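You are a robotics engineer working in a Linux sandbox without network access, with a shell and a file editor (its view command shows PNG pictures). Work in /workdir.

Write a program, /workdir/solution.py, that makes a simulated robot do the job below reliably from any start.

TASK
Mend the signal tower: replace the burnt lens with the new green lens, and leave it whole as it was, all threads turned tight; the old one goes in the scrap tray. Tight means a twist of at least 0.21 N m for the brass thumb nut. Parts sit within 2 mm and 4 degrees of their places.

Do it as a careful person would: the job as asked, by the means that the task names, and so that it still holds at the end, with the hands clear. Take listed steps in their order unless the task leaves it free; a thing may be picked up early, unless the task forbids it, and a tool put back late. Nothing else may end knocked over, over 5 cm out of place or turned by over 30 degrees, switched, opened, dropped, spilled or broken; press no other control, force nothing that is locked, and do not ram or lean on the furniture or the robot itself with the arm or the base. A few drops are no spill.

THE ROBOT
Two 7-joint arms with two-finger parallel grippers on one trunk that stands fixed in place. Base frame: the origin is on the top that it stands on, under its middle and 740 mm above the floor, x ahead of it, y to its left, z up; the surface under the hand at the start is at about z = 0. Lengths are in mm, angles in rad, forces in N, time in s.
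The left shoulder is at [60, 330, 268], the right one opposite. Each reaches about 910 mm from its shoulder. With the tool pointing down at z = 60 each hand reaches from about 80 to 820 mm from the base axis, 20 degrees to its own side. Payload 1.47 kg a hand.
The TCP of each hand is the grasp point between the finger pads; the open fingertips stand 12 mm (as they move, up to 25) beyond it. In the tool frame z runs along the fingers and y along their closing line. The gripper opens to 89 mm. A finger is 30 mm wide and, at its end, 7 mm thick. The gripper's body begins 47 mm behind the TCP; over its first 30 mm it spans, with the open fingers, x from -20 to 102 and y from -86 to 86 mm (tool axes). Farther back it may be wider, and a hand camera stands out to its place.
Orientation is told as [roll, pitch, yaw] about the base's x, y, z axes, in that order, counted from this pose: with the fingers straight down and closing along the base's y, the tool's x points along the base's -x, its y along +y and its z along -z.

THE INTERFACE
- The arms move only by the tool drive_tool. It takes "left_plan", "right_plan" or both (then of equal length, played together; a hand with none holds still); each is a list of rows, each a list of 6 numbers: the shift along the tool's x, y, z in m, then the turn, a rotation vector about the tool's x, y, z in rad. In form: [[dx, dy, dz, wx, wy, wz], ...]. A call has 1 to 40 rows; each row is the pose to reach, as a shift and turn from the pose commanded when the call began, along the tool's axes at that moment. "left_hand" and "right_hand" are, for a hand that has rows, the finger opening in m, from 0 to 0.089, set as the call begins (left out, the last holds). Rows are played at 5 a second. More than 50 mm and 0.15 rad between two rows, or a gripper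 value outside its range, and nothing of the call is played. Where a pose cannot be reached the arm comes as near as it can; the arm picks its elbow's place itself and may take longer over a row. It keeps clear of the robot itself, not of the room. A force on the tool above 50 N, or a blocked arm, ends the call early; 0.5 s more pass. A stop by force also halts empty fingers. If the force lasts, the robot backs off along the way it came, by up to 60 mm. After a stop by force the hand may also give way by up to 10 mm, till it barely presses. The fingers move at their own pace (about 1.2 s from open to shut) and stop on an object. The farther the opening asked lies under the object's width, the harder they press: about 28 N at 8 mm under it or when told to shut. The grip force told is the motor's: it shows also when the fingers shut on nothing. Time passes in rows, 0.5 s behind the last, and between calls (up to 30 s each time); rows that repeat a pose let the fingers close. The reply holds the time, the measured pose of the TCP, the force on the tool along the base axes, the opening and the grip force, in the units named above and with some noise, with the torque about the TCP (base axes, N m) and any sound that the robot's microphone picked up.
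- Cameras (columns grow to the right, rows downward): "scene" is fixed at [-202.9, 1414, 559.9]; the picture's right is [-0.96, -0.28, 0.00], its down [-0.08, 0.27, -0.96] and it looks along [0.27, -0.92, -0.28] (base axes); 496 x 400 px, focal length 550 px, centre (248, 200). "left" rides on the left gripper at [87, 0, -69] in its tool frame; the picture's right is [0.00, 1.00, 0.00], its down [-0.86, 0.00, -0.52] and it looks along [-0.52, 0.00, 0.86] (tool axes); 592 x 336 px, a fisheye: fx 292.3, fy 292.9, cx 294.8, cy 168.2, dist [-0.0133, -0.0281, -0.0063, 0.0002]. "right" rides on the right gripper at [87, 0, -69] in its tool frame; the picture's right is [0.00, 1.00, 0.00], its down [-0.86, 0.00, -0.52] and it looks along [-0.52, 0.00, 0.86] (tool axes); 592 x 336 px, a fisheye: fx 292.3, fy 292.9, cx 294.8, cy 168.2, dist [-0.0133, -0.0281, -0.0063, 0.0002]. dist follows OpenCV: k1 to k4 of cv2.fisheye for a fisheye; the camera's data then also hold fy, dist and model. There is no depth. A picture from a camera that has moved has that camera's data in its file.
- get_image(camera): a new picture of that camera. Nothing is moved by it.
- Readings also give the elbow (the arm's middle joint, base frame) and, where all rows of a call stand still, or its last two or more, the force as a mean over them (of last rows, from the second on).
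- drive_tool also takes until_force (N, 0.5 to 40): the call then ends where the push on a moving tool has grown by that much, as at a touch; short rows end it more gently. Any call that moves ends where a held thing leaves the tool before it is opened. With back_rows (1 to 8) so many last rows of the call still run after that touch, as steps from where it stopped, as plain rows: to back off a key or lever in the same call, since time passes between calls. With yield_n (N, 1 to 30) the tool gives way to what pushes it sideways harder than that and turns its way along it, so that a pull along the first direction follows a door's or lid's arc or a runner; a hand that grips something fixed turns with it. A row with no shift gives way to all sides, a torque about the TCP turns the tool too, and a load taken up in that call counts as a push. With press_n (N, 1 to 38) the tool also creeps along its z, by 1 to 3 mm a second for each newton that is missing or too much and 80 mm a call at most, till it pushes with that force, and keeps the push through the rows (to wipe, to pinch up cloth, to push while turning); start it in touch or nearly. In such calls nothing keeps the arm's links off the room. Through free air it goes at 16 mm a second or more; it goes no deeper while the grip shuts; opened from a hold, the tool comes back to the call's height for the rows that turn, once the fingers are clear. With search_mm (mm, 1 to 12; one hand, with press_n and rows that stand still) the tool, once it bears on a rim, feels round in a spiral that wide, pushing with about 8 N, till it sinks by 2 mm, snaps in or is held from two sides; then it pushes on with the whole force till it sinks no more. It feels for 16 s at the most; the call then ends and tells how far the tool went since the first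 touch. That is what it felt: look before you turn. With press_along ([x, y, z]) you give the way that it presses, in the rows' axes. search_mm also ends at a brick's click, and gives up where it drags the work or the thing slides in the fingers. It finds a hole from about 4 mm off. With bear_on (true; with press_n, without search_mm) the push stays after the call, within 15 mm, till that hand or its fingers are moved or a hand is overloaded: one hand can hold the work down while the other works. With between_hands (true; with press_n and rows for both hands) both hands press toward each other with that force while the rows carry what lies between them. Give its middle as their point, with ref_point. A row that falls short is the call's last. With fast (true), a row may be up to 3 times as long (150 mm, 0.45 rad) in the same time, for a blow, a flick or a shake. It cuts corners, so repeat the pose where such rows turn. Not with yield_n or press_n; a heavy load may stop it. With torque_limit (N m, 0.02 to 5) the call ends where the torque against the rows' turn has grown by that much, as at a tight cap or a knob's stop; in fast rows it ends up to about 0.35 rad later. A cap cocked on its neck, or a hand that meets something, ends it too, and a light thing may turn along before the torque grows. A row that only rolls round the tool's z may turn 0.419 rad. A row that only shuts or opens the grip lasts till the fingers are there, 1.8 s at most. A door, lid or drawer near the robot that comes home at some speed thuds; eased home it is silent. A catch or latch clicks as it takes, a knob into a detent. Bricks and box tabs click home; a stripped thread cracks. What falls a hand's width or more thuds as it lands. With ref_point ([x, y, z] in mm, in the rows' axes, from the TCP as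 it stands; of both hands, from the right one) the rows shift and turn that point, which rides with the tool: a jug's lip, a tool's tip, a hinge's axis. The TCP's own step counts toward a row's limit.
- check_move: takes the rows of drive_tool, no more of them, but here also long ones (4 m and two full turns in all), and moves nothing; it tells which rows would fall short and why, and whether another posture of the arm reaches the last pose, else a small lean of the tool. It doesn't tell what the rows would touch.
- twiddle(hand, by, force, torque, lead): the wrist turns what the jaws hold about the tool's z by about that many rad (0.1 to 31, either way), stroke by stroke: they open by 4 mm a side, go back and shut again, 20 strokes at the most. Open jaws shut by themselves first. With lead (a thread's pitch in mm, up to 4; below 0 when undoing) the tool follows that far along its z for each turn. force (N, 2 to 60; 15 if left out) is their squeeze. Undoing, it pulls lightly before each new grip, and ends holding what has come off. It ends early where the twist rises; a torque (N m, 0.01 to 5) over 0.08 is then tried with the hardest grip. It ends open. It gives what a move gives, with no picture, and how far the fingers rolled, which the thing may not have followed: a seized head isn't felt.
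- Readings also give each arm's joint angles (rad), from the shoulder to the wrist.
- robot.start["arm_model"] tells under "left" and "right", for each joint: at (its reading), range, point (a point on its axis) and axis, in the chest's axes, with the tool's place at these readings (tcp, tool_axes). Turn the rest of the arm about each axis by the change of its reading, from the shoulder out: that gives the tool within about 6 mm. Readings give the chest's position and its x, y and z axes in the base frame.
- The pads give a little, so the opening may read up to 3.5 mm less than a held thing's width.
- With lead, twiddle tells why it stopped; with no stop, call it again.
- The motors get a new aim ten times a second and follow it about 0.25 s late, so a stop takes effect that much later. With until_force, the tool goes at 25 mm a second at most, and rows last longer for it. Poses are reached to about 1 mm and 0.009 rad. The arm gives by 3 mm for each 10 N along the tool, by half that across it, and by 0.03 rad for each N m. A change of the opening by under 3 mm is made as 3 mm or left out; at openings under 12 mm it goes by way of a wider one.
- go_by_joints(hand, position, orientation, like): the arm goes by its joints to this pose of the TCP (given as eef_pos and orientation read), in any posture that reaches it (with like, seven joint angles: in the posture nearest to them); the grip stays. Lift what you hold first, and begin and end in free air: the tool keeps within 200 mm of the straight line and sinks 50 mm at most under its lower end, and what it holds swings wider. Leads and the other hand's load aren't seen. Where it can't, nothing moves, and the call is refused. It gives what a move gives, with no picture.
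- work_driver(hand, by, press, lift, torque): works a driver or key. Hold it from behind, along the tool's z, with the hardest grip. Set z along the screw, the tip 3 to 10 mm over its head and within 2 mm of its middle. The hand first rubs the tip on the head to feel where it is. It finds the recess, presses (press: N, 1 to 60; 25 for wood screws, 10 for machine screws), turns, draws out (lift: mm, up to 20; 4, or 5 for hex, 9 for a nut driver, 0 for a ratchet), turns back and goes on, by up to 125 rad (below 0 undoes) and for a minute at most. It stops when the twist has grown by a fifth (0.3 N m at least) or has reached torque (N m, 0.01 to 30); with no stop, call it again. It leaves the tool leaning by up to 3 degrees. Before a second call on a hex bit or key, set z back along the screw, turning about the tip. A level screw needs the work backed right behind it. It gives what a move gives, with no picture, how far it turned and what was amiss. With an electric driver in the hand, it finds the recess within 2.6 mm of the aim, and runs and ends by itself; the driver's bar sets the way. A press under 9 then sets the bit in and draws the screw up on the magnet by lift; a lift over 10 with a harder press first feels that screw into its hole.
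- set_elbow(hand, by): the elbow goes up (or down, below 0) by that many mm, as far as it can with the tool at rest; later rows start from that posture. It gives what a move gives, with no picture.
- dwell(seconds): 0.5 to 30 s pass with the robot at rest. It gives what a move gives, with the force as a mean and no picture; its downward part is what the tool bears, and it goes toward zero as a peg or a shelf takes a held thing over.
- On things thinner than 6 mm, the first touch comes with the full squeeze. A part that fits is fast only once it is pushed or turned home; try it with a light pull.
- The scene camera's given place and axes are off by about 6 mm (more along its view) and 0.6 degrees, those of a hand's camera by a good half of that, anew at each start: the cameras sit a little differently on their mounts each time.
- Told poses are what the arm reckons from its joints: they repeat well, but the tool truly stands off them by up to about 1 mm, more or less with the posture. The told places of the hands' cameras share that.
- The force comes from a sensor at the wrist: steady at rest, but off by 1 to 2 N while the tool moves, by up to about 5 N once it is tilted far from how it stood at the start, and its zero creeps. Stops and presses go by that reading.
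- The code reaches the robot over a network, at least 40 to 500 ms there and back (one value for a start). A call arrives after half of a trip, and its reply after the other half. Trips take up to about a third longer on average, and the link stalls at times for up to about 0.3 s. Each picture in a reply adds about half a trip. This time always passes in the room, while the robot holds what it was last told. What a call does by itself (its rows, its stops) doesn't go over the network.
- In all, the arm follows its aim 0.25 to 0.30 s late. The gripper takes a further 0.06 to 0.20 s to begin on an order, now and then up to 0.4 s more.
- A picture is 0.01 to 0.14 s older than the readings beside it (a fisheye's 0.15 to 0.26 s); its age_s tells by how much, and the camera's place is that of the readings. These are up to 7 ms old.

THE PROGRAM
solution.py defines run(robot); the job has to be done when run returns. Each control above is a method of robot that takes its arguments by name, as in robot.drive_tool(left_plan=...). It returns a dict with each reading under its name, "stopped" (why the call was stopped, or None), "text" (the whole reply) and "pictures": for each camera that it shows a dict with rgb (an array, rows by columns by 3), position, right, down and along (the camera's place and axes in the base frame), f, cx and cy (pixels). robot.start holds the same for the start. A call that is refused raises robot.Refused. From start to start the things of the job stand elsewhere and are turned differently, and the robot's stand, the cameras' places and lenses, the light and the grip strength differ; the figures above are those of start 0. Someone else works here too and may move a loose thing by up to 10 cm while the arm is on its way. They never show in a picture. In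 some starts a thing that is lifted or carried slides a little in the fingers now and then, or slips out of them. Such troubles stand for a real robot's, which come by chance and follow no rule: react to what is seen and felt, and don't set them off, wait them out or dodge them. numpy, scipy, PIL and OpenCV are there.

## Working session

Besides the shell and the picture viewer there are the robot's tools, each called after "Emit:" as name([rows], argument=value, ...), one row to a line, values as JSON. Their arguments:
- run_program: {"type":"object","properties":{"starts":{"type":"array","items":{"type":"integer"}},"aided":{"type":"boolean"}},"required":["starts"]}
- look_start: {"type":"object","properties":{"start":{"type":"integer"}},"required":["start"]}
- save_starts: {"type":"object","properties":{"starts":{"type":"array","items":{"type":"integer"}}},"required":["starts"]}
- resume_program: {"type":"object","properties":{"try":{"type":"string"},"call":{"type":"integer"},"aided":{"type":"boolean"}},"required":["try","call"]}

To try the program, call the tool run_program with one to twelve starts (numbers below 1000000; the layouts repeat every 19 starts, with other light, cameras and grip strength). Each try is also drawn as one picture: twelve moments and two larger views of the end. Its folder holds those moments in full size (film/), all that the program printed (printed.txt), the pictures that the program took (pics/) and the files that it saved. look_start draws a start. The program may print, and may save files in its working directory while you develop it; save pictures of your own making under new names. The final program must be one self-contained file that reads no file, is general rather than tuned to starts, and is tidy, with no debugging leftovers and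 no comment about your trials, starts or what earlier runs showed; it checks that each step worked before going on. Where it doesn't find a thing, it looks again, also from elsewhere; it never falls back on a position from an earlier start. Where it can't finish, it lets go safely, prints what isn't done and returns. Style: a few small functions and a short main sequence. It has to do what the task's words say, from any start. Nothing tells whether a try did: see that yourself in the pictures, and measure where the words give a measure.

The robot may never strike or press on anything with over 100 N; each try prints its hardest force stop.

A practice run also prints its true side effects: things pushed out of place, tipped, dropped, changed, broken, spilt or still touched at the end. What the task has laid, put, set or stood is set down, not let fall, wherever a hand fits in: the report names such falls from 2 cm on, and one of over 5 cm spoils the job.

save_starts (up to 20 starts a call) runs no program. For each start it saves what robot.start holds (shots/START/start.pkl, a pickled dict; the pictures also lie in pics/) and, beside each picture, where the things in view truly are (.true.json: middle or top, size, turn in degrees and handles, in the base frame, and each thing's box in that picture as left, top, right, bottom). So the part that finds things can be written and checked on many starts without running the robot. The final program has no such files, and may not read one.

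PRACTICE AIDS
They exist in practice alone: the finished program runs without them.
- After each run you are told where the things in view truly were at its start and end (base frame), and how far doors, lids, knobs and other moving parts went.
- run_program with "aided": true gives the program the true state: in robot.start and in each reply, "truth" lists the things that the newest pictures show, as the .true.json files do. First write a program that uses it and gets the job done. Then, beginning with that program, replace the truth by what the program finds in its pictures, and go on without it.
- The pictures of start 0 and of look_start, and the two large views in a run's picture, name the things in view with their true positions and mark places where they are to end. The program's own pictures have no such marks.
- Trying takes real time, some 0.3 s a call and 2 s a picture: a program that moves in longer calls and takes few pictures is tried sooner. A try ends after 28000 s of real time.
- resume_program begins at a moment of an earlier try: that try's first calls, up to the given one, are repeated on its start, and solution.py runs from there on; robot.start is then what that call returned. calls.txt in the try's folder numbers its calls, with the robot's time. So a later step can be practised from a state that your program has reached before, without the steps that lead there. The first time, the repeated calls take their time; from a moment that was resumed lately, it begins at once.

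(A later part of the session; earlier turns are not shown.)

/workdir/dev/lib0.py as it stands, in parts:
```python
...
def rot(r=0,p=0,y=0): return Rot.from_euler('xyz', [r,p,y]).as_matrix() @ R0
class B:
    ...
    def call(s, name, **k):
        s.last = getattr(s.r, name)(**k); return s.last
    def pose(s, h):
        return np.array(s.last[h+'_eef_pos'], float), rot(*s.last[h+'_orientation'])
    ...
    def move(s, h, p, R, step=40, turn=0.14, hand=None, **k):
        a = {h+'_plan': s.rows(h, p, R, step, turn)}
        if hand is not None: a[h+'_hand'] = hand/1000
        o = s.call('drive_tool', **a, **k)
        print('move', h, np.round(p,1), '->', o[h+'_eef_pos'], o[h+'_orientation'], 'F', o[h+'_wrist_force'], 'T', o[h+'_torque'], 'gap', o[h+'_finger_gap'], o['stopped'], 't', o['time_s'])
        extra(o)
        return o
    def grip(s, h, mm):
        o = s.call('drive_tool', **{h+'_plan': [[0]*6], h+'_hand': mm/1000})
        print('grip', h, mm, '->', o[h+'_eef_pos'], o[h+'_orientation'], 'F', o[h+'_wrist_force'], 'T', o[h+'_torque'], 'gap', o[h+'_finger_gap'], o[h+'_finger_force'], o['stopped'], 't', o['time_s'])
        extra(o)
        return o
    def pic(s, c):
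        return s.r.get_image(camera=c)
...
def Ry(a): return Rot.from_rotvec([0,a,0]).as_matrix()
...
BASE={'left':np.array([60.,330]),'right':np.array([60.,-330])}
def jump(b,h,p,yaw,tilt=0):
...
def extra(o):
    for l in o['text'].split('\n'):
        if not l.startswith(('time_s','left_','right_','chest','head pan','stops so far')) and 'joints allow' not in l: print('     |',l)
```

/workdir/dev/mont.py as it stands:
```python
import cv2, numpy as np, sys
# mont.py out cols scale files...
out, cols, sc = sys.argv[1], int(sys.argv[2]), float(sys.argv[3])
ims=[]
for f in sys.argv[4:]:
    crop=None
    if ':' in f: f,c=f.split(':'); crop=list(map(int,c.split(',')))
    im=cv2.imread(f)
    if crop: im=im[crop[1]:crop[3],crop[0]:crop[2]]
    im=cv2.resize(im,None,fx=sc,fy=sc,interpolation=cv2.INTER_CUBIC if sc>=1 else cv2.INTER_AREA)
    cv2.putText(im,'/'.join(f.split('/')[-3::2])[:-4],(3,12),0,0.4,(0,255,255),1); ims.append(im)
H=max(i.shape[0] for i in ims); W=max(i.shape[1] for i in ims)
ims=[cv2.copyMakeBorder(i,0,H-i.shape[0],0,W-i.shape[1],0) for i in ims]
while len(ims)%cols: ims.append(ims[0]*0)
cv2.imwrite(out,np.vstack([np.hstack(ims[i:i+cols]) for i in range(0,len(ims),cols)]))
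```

View /workdir/view/a.png

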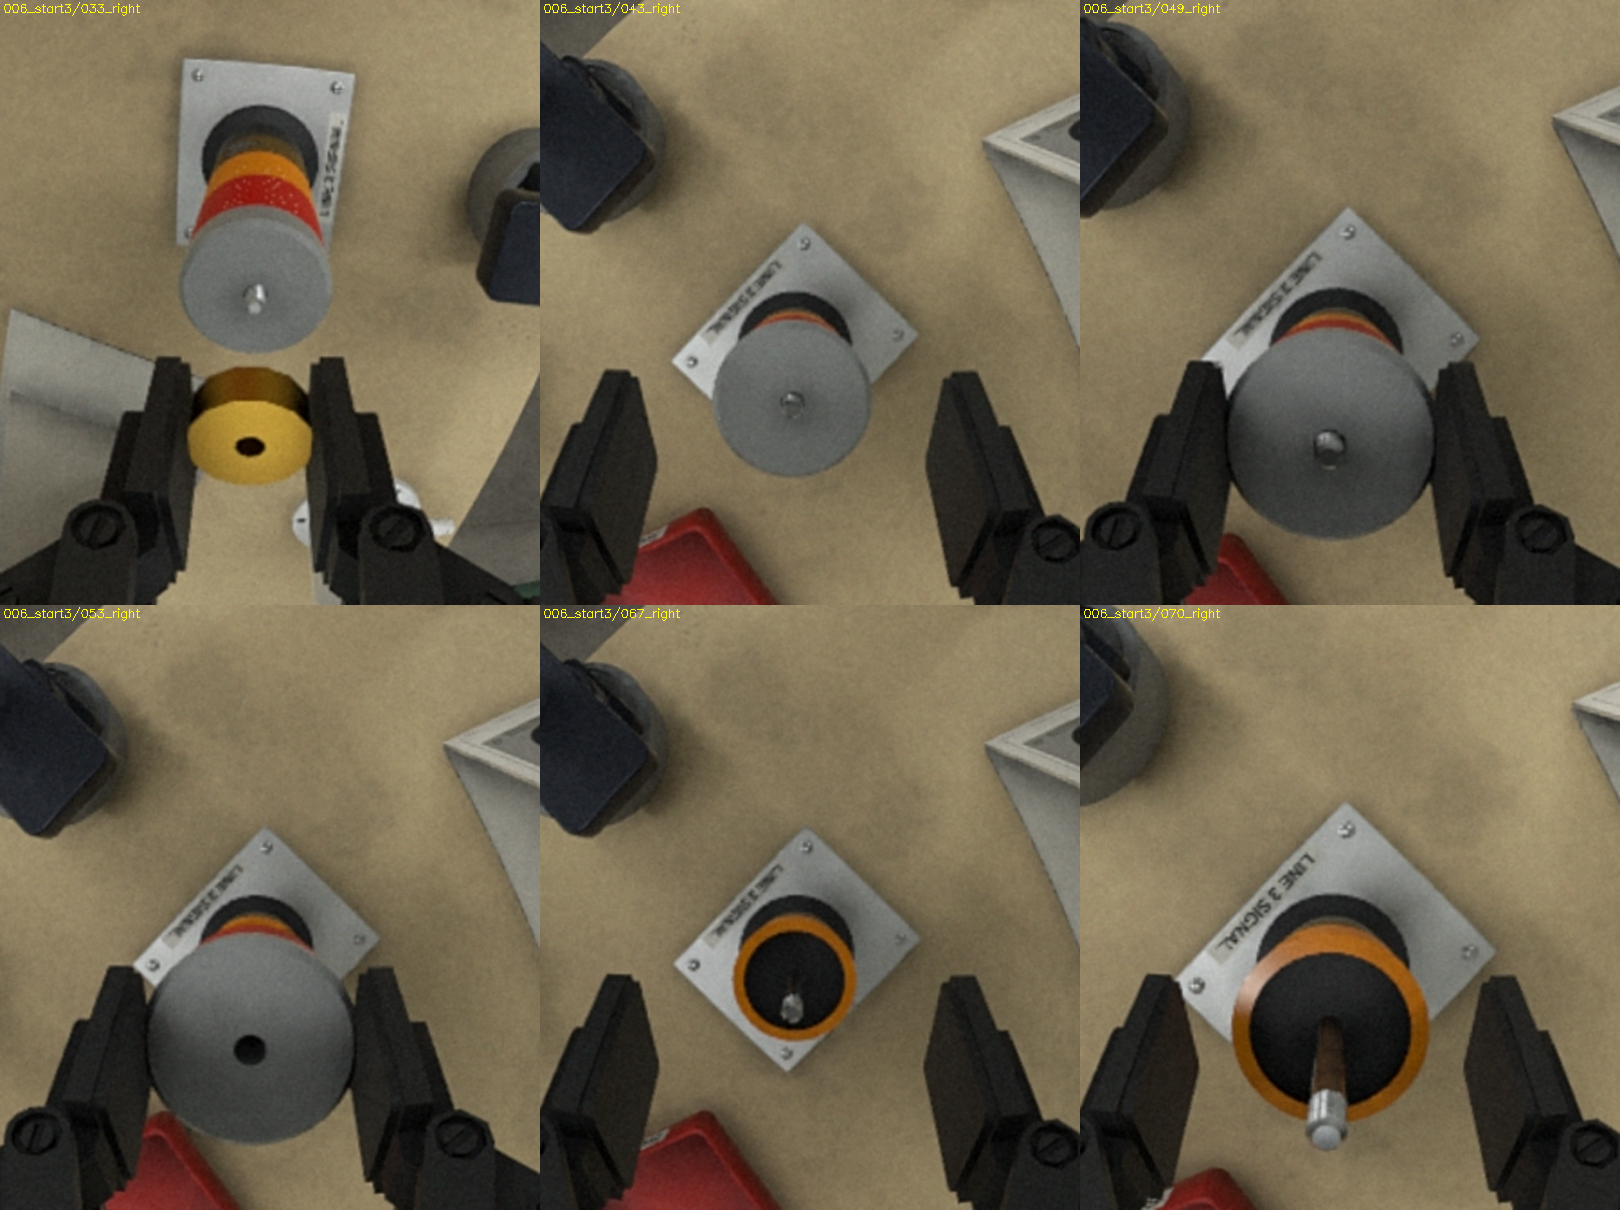

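```bash
cd /workdir; sed -n 22,32p runs/006_start3/calls.txt; sed -i "s/'stops so far'))/'stops so far','stopped in row'))/; s/o\['stopped'\], 't'/(o['stopped'] or '')[:75], 't'/" dev/lib0.py; cat dev/lib0.py > solution.py; cat >> solution.py <<'EOF'
TILT=0.52
np.set_printoptions(suppress=True)
def tcp(p,R):   # p: where the fingertip edge crosses the part's axis
    return np.array(p,float)-22.6*R[:,2]+(7*R[:,0] if R[2,2]>-0.95 else 0)
def run(robot):
    b = B(robot)
    T = np.array([185.,0]); h='right'
    jump(b,'left',[330,200,400],-1.57,-1.2)
    spots=[(400,-170),(400,-90),(400,-10),(251,-191)]
    for (name,z0,zg,tilt),S in zip([('cover',148,4,0),('red',112,12,TILT),('orange',76,12,TILT),('burnt',40,12,TILT)],spots):
        print('=====',name)
        R=rot(y=-0.8)@Ry(tilt)
        jump(b,h,tcp([*T,240],R),-0.8,tilt); b.move(h,tcp([*T,200],R),R,hand=66); b.pic(h)
        o=b.move(h,tcp([*T,z0+zg],R),R,step=10,until_force=8); b.pic(h)
        if o['stopped']: return
        o=b.grip(h,0); b.pic(h)
        if o[h+'_finger_gap']<45: return
        for z in (z0+zg+1,z0+zg+2,z0+zg+3,z0+zg+10,165,200):
            o=b.move(h,tcp([*T,z],R),R,step=8,until_force=15)
            if o['stopped']: return
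        b.pic(h)
        b.move(h,tcp([*T,250],R),R,step=20); b.pic(h)
        y=-1.57 
        R=rot(y=y)@Ry(tilt)
        jump(b,h,tcp([330,120,440],R) if 0 else tcp([330,20,440],R),y,tilt); b.pic('left')
        y=-1.57 if name!='burnt' else -0.3
        R=rot(y=y)@Ry(tilt)
        jump(b,h,tcp([*S,230],R),y,tilt)
        b.move(h,tcp([*S,70],R),R); b.pic(h)
        b.move(h,tcp([*S,0],R),R,step=3,until_force=4)
        b.grip(h,66)
        b.move(h,tcp([*S,70],R),R); b.pic(h)
        b.move(h,tcp([*S,230],R),R)
    b.pic('scene')
    jump(b,h,[330,-130,230],0.1-0.3,-0.6)
    b.move(h,[330,-130,90],rot(y=-0.2)@Ry(-0.6)); b.pic(h)
EOF
```

```text
22 214.0 s get_image
23 216.1 s drive_tool
24 216.5 s get_image
25 220.0 s go_by_joints
26 222.0 s drive_tool
27 222.4 s get_image
28 226.1 s drive_tool
29 227.7 s drive_tool
30 229.9 s drive_tool
31 232.3 s go_by_joints
32 233.9 s drive_tool
```

Emit:
resume_program(try="006_start3", call=30, aided=true)

```text
start 3: the program ran to its end; ended at 411 s after 109 calls; force stops 0; side effects: none; picture: runs/007_start3/film.png
truly, at the start (base frame, mm): green lens middle [37.0, -175.0, 20.0], turned 98.0 degrees; orange lens middle [185.0, 0.0, 96.0], turned -90.0 degrees; red lens middle [185.0, 0.0, 132.0], turned -90.0 degrees; grey tower cover middle [185.0, 0.0, 157.0], turned -90.0 degrees; brass thumb nut middle [185.0, 0.0, 173.0], turned -90.0 degrees; burnt lens middle [185.0, 0.0, 60.0], turned -90.0 degrees; scrap tray top [251.0, -191.0, 4.0], turned -106.0 degrees; scrap tray middle [251.0, -191.0, 18.0], turned -106.0 degrees
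truly, at the end (base frame, mm): green lens middle [37.0, -175.0, 20.0], turned 98.0 degrees; orange lens middle [399.0, -10.0, 20.0], turned -135.0 degrees; red lens middle [400.0, -90.0, 20.0], turned -135.0 degrees; grey tower cover middle [399.0, -170.0, 9.0], turned -134.0 degrees; brass thumb nut middle [401.0, -249.0, 8.0], turned -142.0 degrees; burnt lens middle [250.0, -191.0, 24.0], turned -62.0 degrees; scrap tray top [251.0, -191.0, 4.0], turned -106.0 degrees; scrap tray middle [251.0, -191.0, 18.0], turned -106.0 degrees; leaflet middle [335.0, 352.0, 133.0], turned -108.0 degrees
18, -0.801] F [0.2, 0.1, 0.7] T [-0.04, -0.01, 0.02] gap 48.4 27.0  t 371.7
move right [188.6  -3.7  76.1] -> [188.6, -3.5, 76.4] [0.0, 0.518, -0.801] F [0.5, -0.2, 0.6] T [-0.02, -0.02, 0.02] gap 48.4  t 373.4
move right [188.6  -3.7  77.1] -> [188.6, -3.4, 76.5] [0.0, 0.518, -0.801] F [0.3, -0.3, 0.6] T [-0.03, -0.01, 0.02] gap 48.4  t 374.5
move right [188.6  -3.7  78.1] -> [188.7, -3.2, 78.9] [0.003, 0.523, -0.796] F [0.3, 0.0, 0.4] T [-0.05, -0.03, 0.02] gap 48.4  t 375.7
move right [188.6  -3.7  85.1] -> [188.6, -4.1, 84.4] [0.003, 0.524, -0.794] F [0.1, 0.1, 0.4] T [-0.04, -0.04, 0.01] gap 48.4  t 376.9
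move right [188.6  -3.7 188.1] -> [189.5, -4.0, 188.5] [-0.003, 0.52, -0.801] F [0.4, 0.2, 0.2] T [-0.06, 0.0, 0.04] gap 48.4  t 382.0
move right [188.6  -3.7 223.1] -> [188.0, -3.5, 223.1] [-0.005, 0.521, -0.81] F [0.3, 0.0, 0.2] T [-0.04, -0.01, 0.02] gap 48.4  t 384.3
move right [188.6  -3.7 273.1] -> [188.6, -3.6, 272.8] [0.0, 0.52, -0.797] F [0.1, -0.1, 0.0] T [0.01, -0.02, 0.02] gap 48.4  t 386.5
jump right [330.   14.8 463.1] -1.57 0.52 -> [330.1, 14.5, 463.3] [0.0, 0.523, -1.569] q [0.799, -0.386, -0.066, 1.908, 0.372, 1.272, -0.885] elbow [20.0, -376.9, 559.1] None t 389.2
jump right [ 255.9 -192.5  253.1] -0.3 0.52 -> [255.7, -192.9, 252.8] [-0.002, 0.523, -0.302] q [0.834, -0.532, -0.443, 2.429, 0.143, 1.581, -2.377] elbow [4.0, -425.0, 544.1] None t 392.6
move right [ 255.9 -192.5   93.1] -> [257.4, -192.1, 93.1] [0.005, 0.513, -0.295] F [0.4, 0.2, 0.3] T [-0.05, -0.02, 0.02] gap 48.4  t 394.3
move right [ 255.9 -192.5   23.1] -> [255.4, -192.5, 39.1] [0.003, 0.522, -0.297] F [0.3, 0.1, 2.1] T [-0.1, -0.05, 0.04] gap 48.4 stopped in row 21 (right hand): the force on the tool changed by as much as t 400.1
grip right 66 -> [255.4, -192.6, 39.1] [0.003, 0.522, -0.297] F [0.4, 0.4, 0.9] T [-0.06, -0.02, 0.05] gap 65.6 0.1  t 401.7
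move right [ 255.9 -192.5   93.1] -> [255.2, -192.3, 92.9] [-0.005, 0.52, -0.304] F [0.3, 0.2, 0.9] T [-0.04, -0.03, 0.03] gap 65.6  t 403.0
move right [ 255.9 -192.5  253.1] -> [256.5, -192.6, 253.1] [-0.003, 0.516, -0.306] F [0.3, 0.1, 0.7] T [-0.02, -0.01, 0.02] gap 65.6  t 405.7
jump right [ 330 -130  230] -0.19999999999999998 -0.6 -> [329.6, -129.5, 229.8] [-0.004, -0.602, -0.199] q [0.909, -0.684, 0.021, 2.758, -0.686, 0.913, -1.625] elbow [-30.0, -443.1, 527.9] None t 408.4
move right [ 330 -130   90] -> [330.5, -129.7, 90.6] [0.002, -0.602, -0.201] F [0.4, 0.7, -0.2] T [-0.09, 0.01, -0.06] gap 65.6  t 410.2
```

```bash
cd /workdir; R=$(ls -d runs/* | tail -1); echo $R; grep -v '^left_\|^chest\|^head' $R/printed.txt | cut -c1-200; ls $R/pics | grep png | tr '\n' ' '
```

```text
runs/007_start3
jump left [330 200 400] -1.57 -1.2 -> [330.2, 199.7, 400.2] [-0.011, -1.201, -1.562] q [0.391, -0.803, -0.545, 2.525, 0.831, 1.424, 1.403] elbow [-96.1, 424.1, 504.1] None t 232.5
===== cover
jump right [185.    0.  262.6] -0.8 0 -> [186.0, -0.5, 262.4] [-0.002, 0.0, -0.799] q [1.332, -0.419, -0.11, 2.346, -0.045, 1.215, -1.094] elbow [49.0, -401.2, 557.0] None t 235.0
move right [185.    0.  222.6] -> [183.7, 0.6, 223.1] [-0.002, 0.0, -0.799] F [-0.1, 0.0, 0.1] T [0.0, -0.03, 0.0] gap 66.4  t 237.5
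move right [185.    0.  174.6] -> [185.1, -0.4, 174.2] [-0.002, 0.0, -0.799] F [0.0, 0.0, 0.1] T [0.0, -0.02, 0.01] gap 66.4  t 241.0
grip right 0 -> [185.1, 0.0, 174.7] [0.005, 0.004, -0.799] F [-0.1, -0.1, 0.4] T [0.04, -0.03, 0.01] gap 48.4 27.0  t 243.8
move right [185.    0.  175.6] -> [185.2, 0.2, 174.9] [-0.002, 0.0, -0.799] F [0.1, -0.5, 0.7] T [0.06, -0.03, 0.0] gap 48.4  t 245.7
move right [185.    0.  176.6] -> [185.2, 0.2, 176.7] [0.0, -0.006, -0.807] F [-0.2, -0.2, -0.3] T [0.03, -0.05, 0.0] gap 48.4  t 247.0
move right [185.    0.  177.6] -> [184.8, -0.2, 177.7] [0.0, -0.004, -0.796] F [-0.2, 0.0, -0.4] T [0.0, -0.04, 0.0] gap 48.4  t 248.1
move right [185.    0.  184.6] -> [184.9, 0.5, 185.2] [0.003, 0.009, -0.796] F [-0.2, 0.0, -0.4] T [0.0, -0.05, -0.01] gap 48.4  t 249.3
move right [185.    0.  187.6] -> [185.4, -0.9, 187.4] [-0.002, -0.004, -0.806] F [-0.3, 0.1, -0.1] T [0.06, -0.02, 0.0] gap 48.4  t 250.4
move right [185.    0.  222.6] -> [184.7, 0.4, 222.2] [0.0, -0.004, -0.798] F [0.1, -0.1, -0.3] T [0.01, 0.0, 0.0] gap 48.4  t 252.7
move right [185.    0.  272.6] -> [185.6, -0.3, 272.9] [0.0, 0.005, -0.798] F [-0.2, 0.0, -0.4] T [0.01, -0.04, 0.0] gap 48.4  t 254.8
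jump right [330.   20.  462.6] -1.57 0 -> [330.0, 19.9, 462.8] [-0.002, 0.0, -1.573] q [0.927, -0.016, -0.014, 1.375, 0.002, 1.785, -0.656] elbow [89.2, -292.1, 562.0] None t 257.6
jump right [ 400.  -170.   252.6] -1.57 0 -> [400.3, -170.3, 253.2] [0.004, 0.002, -1.576] q [0.641, -0.34, -0.18, 2.306, -0.066, 1.168, -1.068] elbow [26.0, -366.9, 560.8] None t 260.5
move right [ 400.  -170.    92.6] -> [399.4, -169.9, 91.7] [0.0, -0.002, -1.569] F [0.1, 0.2, -0.1] T [-0.02, -0.02, 0.01] gap 48.4  t 262.4
move right [ 400.  -170.    22.6] -> [399.2, -170.3, 26.4] [0.0, -0.002, -1.569] F [-0.6, -0.6, 1.0] T [0.05, -0.03, 0.0] gap 48.4 stopped in row 24 (right hand): the force on the tool changed by as m
grip right 66 -> [399.3, -170.3, 26.4] [0.0, -0.002, -1.569] F [-0.2, -0.4, 0.2] T [0.06, -0.04, 0.0] gap 65.6 0.1  t 270.5
move right [ 400.  -170.    92.6] -> [400.0, -170.2, 92.7] [-0.002, 0.003, -1.567] F [0.0, 0.0, -0.4] T [-0.01, -0.02, 0.01] gap 65.6  t 271.8
move right [ 400.  -170.   252.6] -> [400.2, -169.6, 252.9] [0.0, 0.0, -1.567] F [-0.3, -0.6, 0.2] T [0.07, -0.07, 0.0] gap 65.6  t 274.2
===== red
jump right [188.6  -3.7 263.1] -0.8 0.52 -> [188.8, -3.6, 262.6] [0.0, 0.518, -0.799] q [0.456, -0.548, 0.358, 2.478, 0.74, 1.281, -1.834] elbow [-48.1, -362.0, 544.2] None t 276.2
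move right [188.6  -3.7 223.1] -> [187.8, -3.8, 223.8] [-0.004, 0.52, -0.801] F [-0.1, -0.5, 0.5] T [0.04, -0.05, -0.03] gap 65.6  t 277.3
move right [188.6  -3.7 147.1] -> [189.0, -3.6, 147.0] [-0.002, 0.52, -0.801] F [0.1, -0.5, 0.4] T [0.03, -0.02, -0.01] gap 65.6  t 282.0
grip right 0 -> [189.3, -3.7, 147.5] [0.007, 0.522, -0.796] F [0.1, -0.3, 0.7] T [0.03, -0.02, -0.01] gap 48.4 27.0  t 284.8
move right [188.6  -3.7 148.1] -> [188.5, -3.1, 147.6] [-0.002, 0.518, -0.801] F [0.1, -0.2, 0.5] T [0.05, -0.05, -0.02] gap 48.4  t 286.6
move right [188.6  -3.7 149.1] -> [188.3, -3.1, 148.5] [-0.002, 0.517, -0.801] F [0.0, -0.3, 0.0] T [0.03, -0.04, -0.02] gap 48.4  t 287.7
move right [188.6  -3.7 150.1] -> [188.9, -4.3, 150.3] [-0.005, 0.525, -0.803] F [-0.3, -0.2, -0.1] T [0.04, -0.04, -0.02] gap 48.4  t 288.8
move right [188.6  -3.7 157.1] -> [188.9, -4.5, 156.8] [0.009, 0.52, -0.796] F [0.2, -0.3, -0.1] T [0.03, 0.0, 0.0] gap 48.4  t 290.0
move right [188.6  -3.7 188.1] -> [188.5, -3.2, 189.1] [0.002, 0.517, -0.799] F [0.1, -0.3, -0.1] T [0.02, -0.02, -0.01] gap 48.4  t 292.1
move right [188.6  -3.7 223.1] -> [189.3, -3.7, 222.9] [-0.003, 0.526, -0.803] F [0.0, -0.3, 0.1] T [0.03, -0.04, -0.02] gap 48.4  t 294.4
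move right [188.6  -3.7 273.1] -> [188.0, -3.7, 272.9] [-0.003, 0.51, -0.803] F [-0.1, -0.3, -0.1] T [0.03, -0.06, -0.02] gap 48.4  t 296.5
jump right [330.   14.8 463.1] -1.57 0.52 -> [330.8, 15.2, 462.9] [0.0, 0.516, -1.566] q [0.806, -0.377, -0.07, 1.899, 0.367, 1.278, -0.885] elbow [21.9, -375.0, 559.9] None t 299.3
jump right [400.  -95.2 253.1] -1.57 0.52 -> [400.3, -95.4, 252.5] [0.0, 0.52, -1.571] q [0.075, -0.365, 0.279, 2.412, 0.709, 1.014, -1.593] elbow [2.1, -319.8, 560.0] None t 301.8
move right [400.  -95.2  93.1] -> [399.3, -94.8, 93.6] [0.002, 0.52, -1.569] F [0.2, -0.8, -0.5] T [0.1, 0.0, 0.02] gap 48.4  t 303.6
move right [400.  -95.2  23.1] -> [400.4, -94.7, 35.0] [0.0, 0.52, -1.569] F [-0.7, -0.4, 0.4] T [0.05, -0.04, -0.01] gap 48.4 stopped in row 22 (right hand): the force on the tool changed by as much 
grip right 66 -> [400.5, -94.7, 35.0] [0.0, 0.52, -1.569] F [-0.1, -0.4, 0.1] T [0.05, -0.03, -0.01] gap 65.6 0.1  t 311.0
move right [400.  -95.2  93.1] -> [399.0, -95.7, 92.5] [0.0, 0.518, -1.571] F [-0.2, -0.1, 0.0] T [0.02, -0.04, 0.0] gap 65.6  t 312.4
move right [400.  -95.2 253.1] -> [400.6, -95.8, 253.2] [0.002, 0.518, -1.569] F [0.2, -0.1, 0.1] T [-0.01, 0.0, 0.02] gap 65.6  t 314.9
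===== orange
jump right [188.6  -3.7 263.1] -0.8 0.52 -> [188.0, -3.5, 262.8] [0.007, 0.515, -0.794] q [0.419, -0.564, 0.391, 2.48, 0.756, 1.29, -1.848] elbow [-54.0, -359.2, 542.0] None t 316.4
move right [188.6  -3.7 223.1] -> [189.2, -4.2, 223.3] [-0.01, 0.525, -0.804] F [0.2, 0.0, 0.1] T [-0.01, -0.01, 0.02] gap 65.6  t 317.6
move right [188.6  -3.7 111.1] -> [188.4, -3.3, 110.8] [0.002, 0.522, -0.798] F [0.2, 0.1, 0.5] T [-0.04, -0.02, 0.01] gap 65.6  t 323.8
grip right 0 -> [188.7, -3.3, 111.1] [0.002, 0.522, -0.799] F [0.3, 0.1, 0.9] T [-0.04, 0.0, 0.02] gap 48.4 27.6  t 326.6
move right [188.6  -3.7 112.1] -> [188.4, -3.2, 111.8] [0.002, 0.52, -0.799] F [0.1, 0.1, 0.1] T [-0.04, -0.03, 0.01] gap 48.4  t 328.4
move right [188.6  -3.7 113.1] -> [189.1, -4.0, 113.4] [0.002, 0.522, -0.799] F [-0.4, 0.5, 0.0] T [0.0, -0.01, 0.02] gap 48.4  t 329.5
move right [188.6  -3.7 114.1] -> [187.9, -3.3, 114.0] [-0.007, 0.517, -0.803] F [0.1, -0.1, -0.2] T [0.01, -0.03, 0.01] gap 48.4  t 330.6
move right [188.6  -3.7 121.1] -> [188.7, -4.1, 121.9] [0.003, 0.522, -0.799] F [-0.3, 1.8, -0.2] T [-0.01, -0.04, 0.01] gap 48.4  t 331.8
move right [188.6  -3.7 188.1] -> [188.6, -4.0, 187.2] [0.002, 0.522, -0.799] F [-0.1, 0.3, -0.3] T [-0.03, -0.03, 0.01] gap 48.4  t 335.5
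move right [188.6  -3.7 223.1] -> [188.8, -3.2, 223.6] [-0.003, 0.517, -0.803] F [0.4, 0.1, 0.0] T [-0.03, 0.0, 0.04] gap 48.4  t 337.8
move right [188.6  -3.7 273.1] -> [187.6, -3.8, 272.7] [-0.003, 0.515, -0.803] F [0.1, 0.1, -0.1] T [-0.02, -0.02, 0.02] gap 48.4  t 339.9
jump right [330.   14.8 463.1] -1.57 0.52 -> [330.1, 15.0, 463.4] [0.0, 0.52, -1.566] q [0.803, -0.38, -0.068, 1.902, 0.372, 1.276, -0.888] elbow [21.1, -375.9, 559.9] None t 342.7
jump right [400.  -15.2 253.1] -1.57 0.52 -> [400.4, -14.9, 253.3] [0.004, 0.522, -1.565] q [0.576, -0.227, 0.01, 2.327, 0.602, 0.829, -1.354] elbow [47.0, -337.0, 564.9] None t 345.0
move right [400.  -15.2  93.1] -> [399.0, -16.3, 93.0] [0.0, 0.518, -1.574] F [0.3, 0.0, -0.1] T [-0.04, 0.02, 0.03] gap 48.4  t 346.9
move right [400.  -15.2  23.1] -> [399.1, -14.7, 34.6] [0.0, 0.518, -1.574] F [0.0, 0.0, 0.1] T [0.0, -0.02, 0.01] gap 48.4 stopped in row 22 (right hand): the force on the tool changed by as much as 
grip right 66 -> [399.1, -14.7, 34.6] [0.0, 0.518, -1.574] F [0.1, -0.1, 0.3] T [-0.01, -0.01, 0.01] gap 65.6 0.1  t 354.4
move right [400.  -15.2  93.1] -> [400.3, -15.6, 92.6] [0.0, 0.516, -1.566] F [0.1, 0.0, 0.2] T [0.0, -0.01, 0.02] gap 65.6  t 355.7
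move right [400.  -15.2 253.1] -> [401.3, -16.1, 253.3] [-0.005, 0.522, -1.569] F [-0.3, -0.1, 0.0] T [0.01, -0.05, -0.02] gap 65.6  t 358.2
===== burnt
jump right [188.6  -3.7 263.1] -0.8 0.52 -> [188.1, -3.9, 263.3] [0.007, 0.52, -0.794] q [0.461, -0.555, 0.354, 2.484, 0.742, 1.279, -1.838] elbow [-49.0, -364.0, 543.0] None t 360.0
move right [188.6  -3.7 223.1] -> [188.2, -4.0, 222.3] [-0.01, 0.52, -0.808] F [0.1, 0.1, 0.6] T [-0.05, -0.03, 0.02] gap 65.6  t 361.3
move right [188.6  -3.7  75.1] -> [189.4, -3.4, 75.5] [-0.002, 0.524, -0.803] F [-0.1, 0.1, 0.6] T [-0.04, -0.05, 0.02] gap 65.6  t 368.7
grip right 0 -> [189.3, -3.6, 75.5] [0.0, 0.518, -0.801] F [0.2, 0.1, 0.7] T [-0.04, -0.01, 0.02] gap 48.4 27.0  t 371.7
move right [188.6  -3.7  76.1] -> [188.6, -3.5, 76.4] [0.0, 0.518, -0.801] F [0.5, -0.2, 0.6] T [-0.02, -0.02, 0.02] gap 48.4  t 373.4
move right [188.6  -3.7  77.1] -> [188.6, -3.4, 76.5] [0.0, 0.518, -0.801] F [0.3, -0.3, 0.6] T [-0.03, -0.01, 0.02] gap 48.4  t 374.5
move right [188.6  -3.7  78.1] -> [188.7, -3.2, 78.9] [0.003, 0.523, -0.796] F [0.3, 0.0, 0.4] T [-0.05, -0.03, 0.02] gap 48.4  t 375.7
move right [188.6  -3.7  85.1] -> [188.6, -4.1, 84.4] [0.003, 0.524, -0.794] F [0.1, 0.1, 0.4] T [-0.04, -0.04, 0.01] gap 48.4  t 376.9
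move right [188.6  -3.7 188.1] -> [189.5, -4.0, 188.5] [-0.003, 0.52, -0.801] F [0.4, 0.2, 0.2] T [-0.06, 0.0, 0.04] gap 48.4  t 382.0
move right [188.6  -3.7 223.1] -> [188.0, -3.5, 223.1] [-0.005, 0.521, -0.81] F [0.3, 0.0, 0.2] T [-0.04, -0.01, 0.02] gap 48.4  t 384.3
move right [188.6  -3.7 273.1] -> [188.6, -3.6, 272.8] [0.0, 0.52, -0.797] F [0.1, -0.1, 0.0] T [0.01, -0.02, 0.02] gap 48.4  t 386.5
jump right [330.   14.8 463.1] -1.57 0.52 -> [330.1, 14.5, 463.3] [0.0, 0.523, -1.569] q [0.799, -0.386, -0.066, 1.908, 0.372, 1.272, -0.885] elbow [20.0, -376.9, 559.1] None t 389.2
jump right [ 255.9 -192.5  253.1] -0.3 0.52 -> [255.7, -192.9, 252.8] [-0.002, 0.523, -0.302] q [0.834, -0.532, -0.443, 2.429, 0.143, 1.581, -2.377] elbow [4.0, -425.0, 544.1] None t 392.6
move right [ 255.9 -192.5   93.1] -> [257.4, -192.1, 93.1] [0.005, 0.513, -0.295] F [0.4, 0.2, 0.3] T [-0.05, -0.02, 0.02] gap 48.4  t 394.3
move right [ 255.9 -192.5   23.1] -> [255.4, -192.5, 39.1] [0.003, 0.522, -0.297] F [0.3, 0.1, 2.1] T [-0.1, -0.05, 0.04] gap 48.4 stopped in row 21 (right hand): the force on the tool changed by as m
grip right 66 -> [255.4, -192.6, 39.1] [0.003, 0.522, -0.297] F [0.4, 0.4, 0.9] T [-0.06, -0.02, 0.05] gap 65.6 0.1  t 401.7
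move right [ 255.9 -192.5   93.1] -> [255.2, -192.3, 92.9] [-0.005, 0.52, -0.304] F [0.3, 0.2, 0.9] T [-0.04, -0.03, 0.03] gap 65.6  t 403.0
move right [ 255.9 -192.5  253.1] -> [256.5, -192.6, 253.1] [-0.003, 0.516, -0.306] F [0.3, 0.1, 0.7] T [-0.02, -0.01, 0.02] gap 65.6  t 405.7
jump right [ 330 -130  230] -0.19999999999999998 -0.6 -> [329.6, -129.5, 229.8] [-0.004, -0.602, -0.199] q [0.909, -0.684, 0.021, 2.758, -0.686, 0.913, -1.625] elbow [-30.0, -443.1, 527.9] None t 408.
move right [ 330 -130   90] -> [330.5, -129.7, 90.6] [0.002, -0.602, -0.201] F [0.4, 0.7, -0.2] T [-0.09, 0.01, -0.06] gap 65.6  t 410.2
046_right.png 049_right.png 051_right.png 058_right.png 061_right.png 063_left.png 066_right.png 071_right.png 075_right.png 077_right.png 080_right.png 087_right.png 089_right.png 091_left.png 095_right.png 099_right.png 103_right.png 106_right.png 108_right.png 116_right.png 118_right.png 120_left.png 123_right.png 128_right.png 132_right.png 134_right.png 136_right.png 144_right.png 146_right.png 148_left.png 152_right.png 156_right.png 158_scene.png 161_right.png 
```

```bash
cd /workdir; P=runs/007_start3/pics; python3 dev/mont.py view/a.png 3 2.2 $P/063_left.png:180,60,420,300 $P/091_left.png:180,60,420,300 $P/161_right.png:180,60,420,300 $P/089_right.png:180,96,420,336 $P/146_right.png:180,96,420,336 $P/152_right.png:180,96,420,336  $P/134_right.png:180,96,420,336 $P/128_right.png:180,96,420,336 $P/061_right.png:180,96,420,336
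```

```text
(no output)
```

View /workdir/view/a.png

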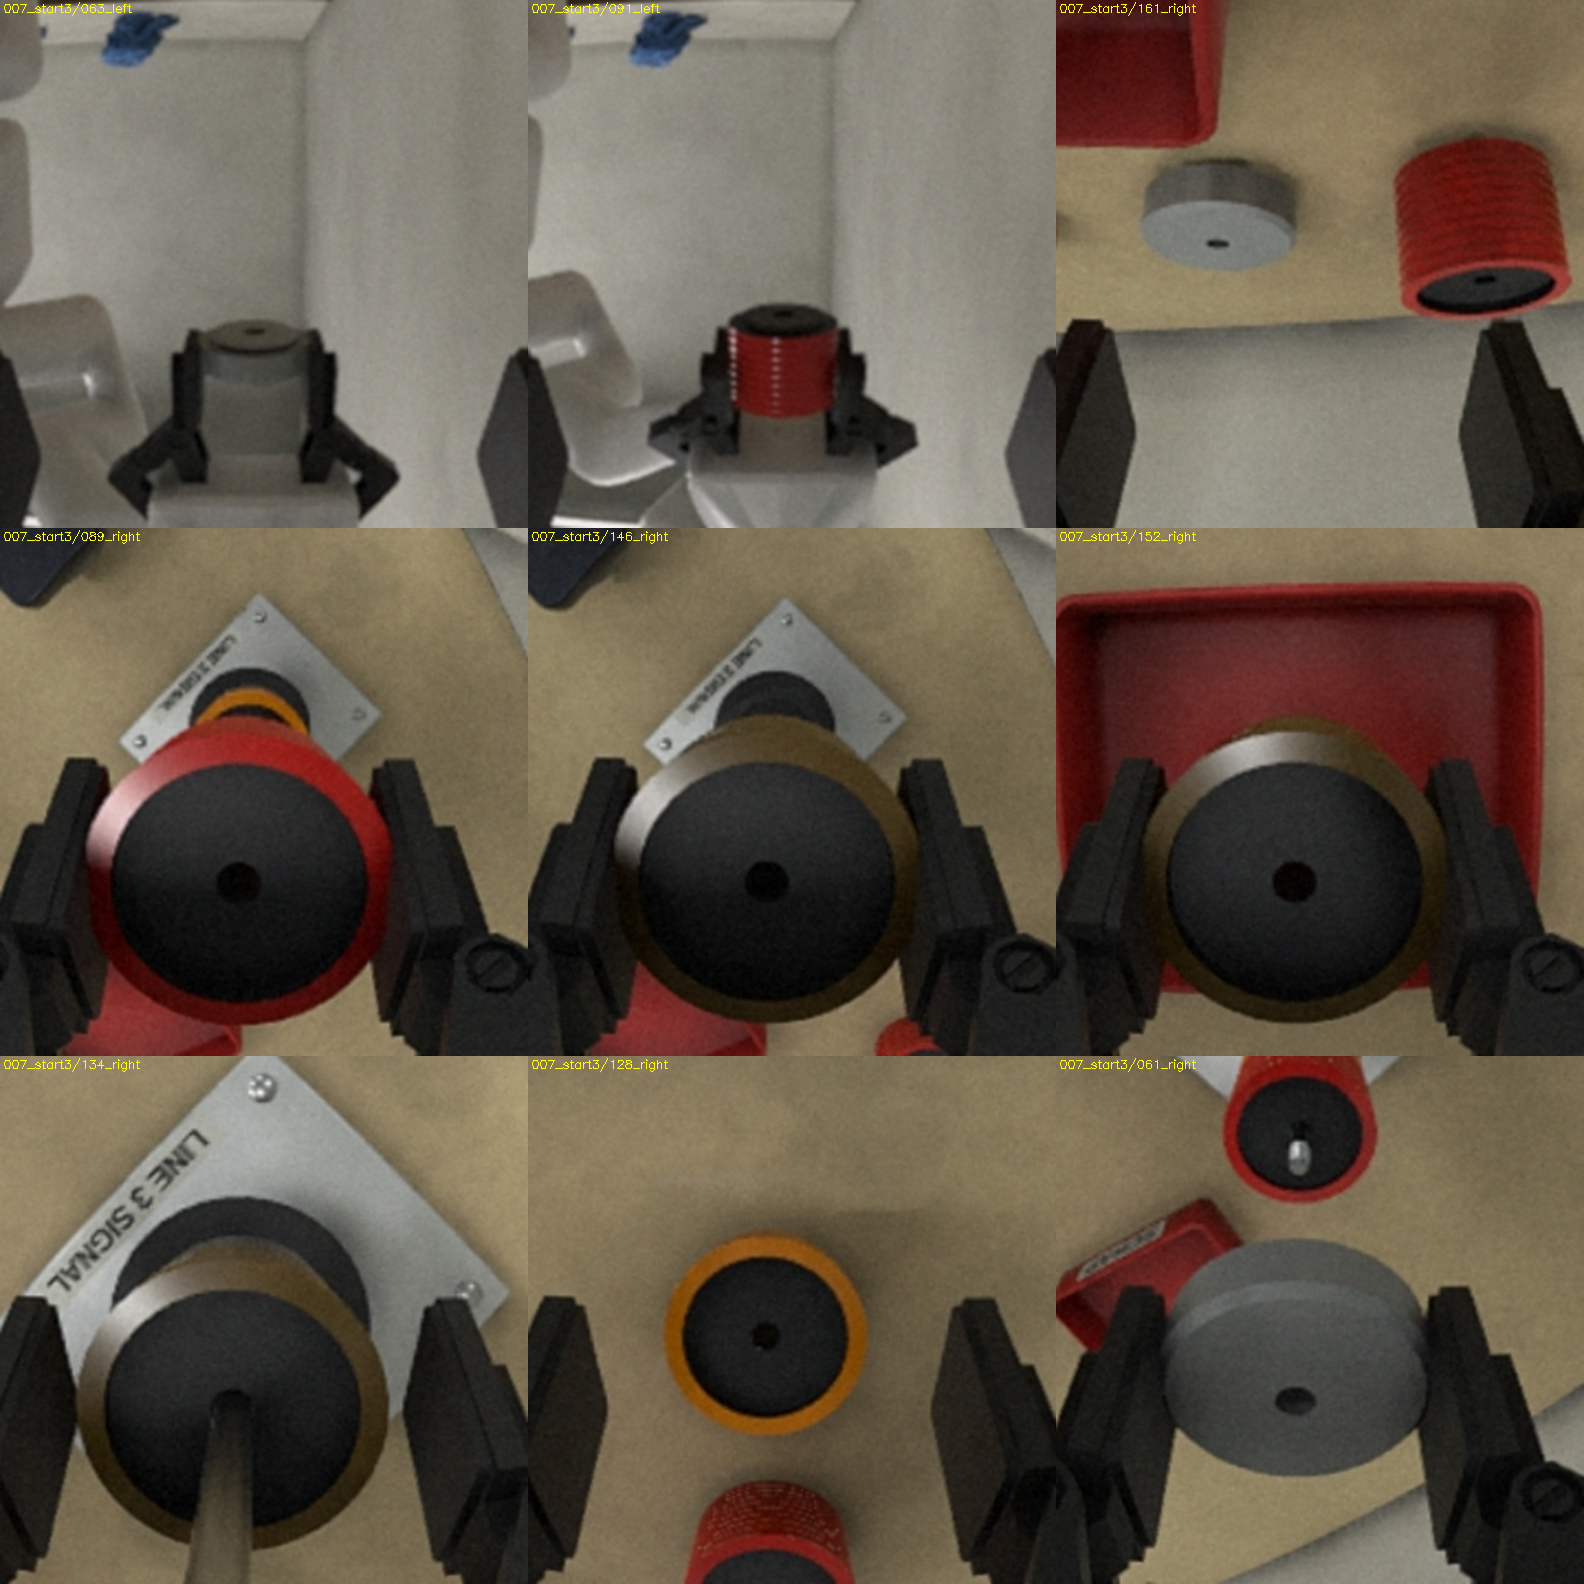

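```bash
cd /workdir; cat dev/lib0.py > solution.py; cat >> solution.py <<'EOF'
TILT=0.52
np.set_printoptions(suppress=True,precision=2,linewidth=200)
def tcp(p,R): return np.array(p,float)-22.6*R[:,2]+(7*R[:,0] if R[2,2]>-0.95 else 0)
def run(robot):
    b = B(robot); h='right'
    jump(b,'left',[370,420,520],0.0)
    # accuracy with a tracked command
    R=rot(y=-0.8)@Ry(TILT); P=np.array([300.,0,260])
    jump(b,h,P,-0.8,TILT)
    rng=np.random.default_rng(0)
    for i,(size,rep) in enumerate([(40,0)]*5+[(40,3)]*5+[(1,0)]*6+[(0,0)]*2):
        Q=np.array([300.,0,260])+rng.uniform(-size,size,3) if size>1 else P+rng.uniform(-size,size,3)
        d=R.T@(Q-P)/1000; n=3 if size>1 else 1
        rows=[list(d*k/n)+[0,0,0] for k in range(1,n+1)]; rows+=rows[-1:]*rep
        o=b.call('drive_tool',right_plan=rows); P=Q
        p,Rm=b.pose(h); print(size,rep,p-P,1000*Rot.from_matrix(Rm@R.T).as_rotvec())
    b.grip(h,66)
    for G,leans in [((115,-215),(0.3,0.8)),((177,-246),(0.1,1.1)),((12,-203),(0.6,1.0)),((37,-175),(0.5,)),((17,-124),(0.0,0.3)),((48,-160),(0.5,)),((3,150),(0.5,-0.2))]:
        for y in leans:
            R=rot(y=y)@Ry(TILT)
            w=tcp([*G,12],R)-247*R[:,2]
            print('---',G,y,'wrist r',np.hypot(*(w[:2]-BASE[h])).round())
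            jump(b,h,[250,-100,330],y,TILT)
            if not jump(b,h,tcp([*G,300 if G[1]>0 else 230],R),y,TILT): continue
            zl=12 if G[1]<0 else 60
            r=robot.check_move(right_plan=b.rows(h,tcp([*G,zl],R),R,20))
            print('   check:',r['text'][:300])
            if 'every row' in r['text']:
                o=b.move(h,tcp([*G,zl],R),R,30); print('   q',o[h+'_joint angles'],o[h+'_elbow'])
                b.move(h,tcp([*G,260],R),R,30)
EOF
```

```text
(no output)
```

Emit:
run_program(starts=[11])

```text
start 11: the program ran to its end; ended at 141 s after 75 calls; force stops 0; side effects: none; picture: runs/008_start11/film.png
truly, at the start (base frame, mm): green lens middle [327.0, 186.0, 20.0], turned 175.0 degrees; orange lens middle [185.0, 200.0, 96.0], turned -90.0 degrees; red lens middle [185.0, 200.0, 132.0], turned -90.0 degrees; grey tower cover middle [185.0, 200.0, 157.0], turned -90.0 degrees; brass thumb nut middle [185.0, 200.0, 173.0], turned -90.0 degrees; burnt lens middle [185.0, 200.0, 60.0], turned -90.0 degrees; scrap tray top [216.0, -72.0, 4.0], turned -52.0 degrees; leaflet middle [327.0, 576.0, 133.0], turned -105.0 degrees
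truly, at the end (base frame, mm): green lens middle [327.0, 186.0, 20.0], turned 175.0 degrees; orange lens middle [185.0, 200.0, 96.0], turned -90.0 degrees; red lens middle [185.0, 200.0, 132.0], turned -90.0 degrees; grey tower cover middle [185.0, 200.0, 157.0], turned -90.0 degrees; brass thumb nut middle [185.0, 200.0, 173.0], turned -90.0 degrees; burnt lens middle [185.0, 200.0, 60.0], turned -90.0 degrees; scrap tray top [216.0, -72.0, 4.0], turned -52.0 degrees; scrap tray middle [216.0, -72.0, 18.0], turned -52.0 degrees
  35.1] -> [22.0, -124.9, 34.9] [-0.001, 0.522, 0.003] F [0.3, 0.5, -0.3] T [-0.06, 0.08, 0.01] gap 66.0  t 114.0
   q [0.747, -0.391, 0.686, 3.026, 1.061, 0.902, -2.655] [-17.1, -356.0, 554.1]
move right [  22.2 -124.   283.1] -> [22.1, -123.3, 283.9] [0.001, 0.519, 0.004] F [0.1, 0.3, -0.2] T [-0.04, 0.06, 0.0] gap 66.0  t 116.6
--- (17, -124) 0.3 wrist r 256.0
jump right [ 250 -100  330] 0.3 0.52 -> [249.6, -100.0, 330.4] [0.0, 0.518, 0.295] q [1.073, -0.236, -0.326, 1.977, 0.162, 1.85, -2.655] elbow [65.1, -355.0, 565.0] None t 119.1
jump right [  21.9 -122.5  253.1] 0.3 0.52 -> [22.2, -122.9, 252.8] [0.002, 0.52, 0.302] q [0.946, -0.791, 0.23, 2.616, 0.524, 1.691, -2.405] elbow [-50.8, -463.0, 510.0] None t 121.4
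   check: every row is in reach
move right [  21.9 -122.5   35.1] -> [22.1, -122.7, 35.0] [-0.002, 0.524, 0.302] F [0.0, 0.0, -0.3] T [-0.01, 0.06, -0.02] gap 66.0  t 123.8
   q [1.004, -0.229, 0.403, 2.939, 0.764, 0.85, -2.7] [31.9, -335.0, 564.0]
move right [  21.9 -122.5  283.1] -> [20.8, -122.9, 283.8] [0.0, 0.513, 0.298] F [0.2, 0.3, 0.0] T [-0.04, 0.04, -0.01] gap 66.0  t 126.3
--- (48, -160) 0.5 wrist r 252.0
jump right [ 250 -100  330] 0.5 0.52 -> [249.8, -100.4, 330.1] [-0.002, 0.52, 0.495] q [1.157, -0.202, -0.354, 1.941, 0.098, 1.885, -2.803] elbow [72.1, -346.9, 564.9] None t 128.6
jump right [  52.5 -157.5  253.1] 0.5 0.52 -> [52.7, -156.9, 252.9] [0.003, 0.518, 0.501] q [1.297, -0.787, -0.113, 2.623, 0.262, 1.693, -2.429] elbow [19.0, -496.1, 512.0] None t 130.9
   check: every row is in reach
move right [  52.5 -157.5   35.1] -> [52.6, -159.3, 35.6] [-0.004, 0.522, 0.497] F [0.0, -0.3, 0.0] T [0.03, 0.04, -0.04] gap 66.0  t 133.5
   q [1.372, -0.269, -0.143, 2.983, 0.403, 0.866, -2.73] [62.2, -358.1, 564.2]
move right [  52.5 -157.5  283.1] -> [52.3, -156.9, 282.8] [-0.002, 0.516, 0.499] F [-0.1, 0.3, -0.1] T [-0.04, 0.02, -0.01] gap 66.0  t 135.9
--- (3, 150) 0.5 wrist r 544.0
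jump right [ 250 -100  330] 0.5 0.52 -> [249.4, -99.9, 329.9] [0.003, 0.52, 0.498] q [1.244, -0.209, -0.429, 1.943, 0.091, 1.881, -2.787] elbow [76.2, -351.0, 565.1] None t 138.2
REFUSED right [  7.52 152.47 323.09] 0.5 0.52 it found no way there; nothing moved
--- (3, 150) -0.2 wrist r 460.0
jump right [ 250 -100  330] -0.2 0.52 -> [250.0, -100.1, 329.6] [-0.004, 0.518, -0.199] q [0.571, -0.344, 0.003, 2.11, 0.358, 1.754, -2.372] elbow [17.9, -355.9, 562.1] None t 140.7
REFUSED right [  8.05 148.98 323.09] -0.2 0.52 it found no way there; nothing moved
```

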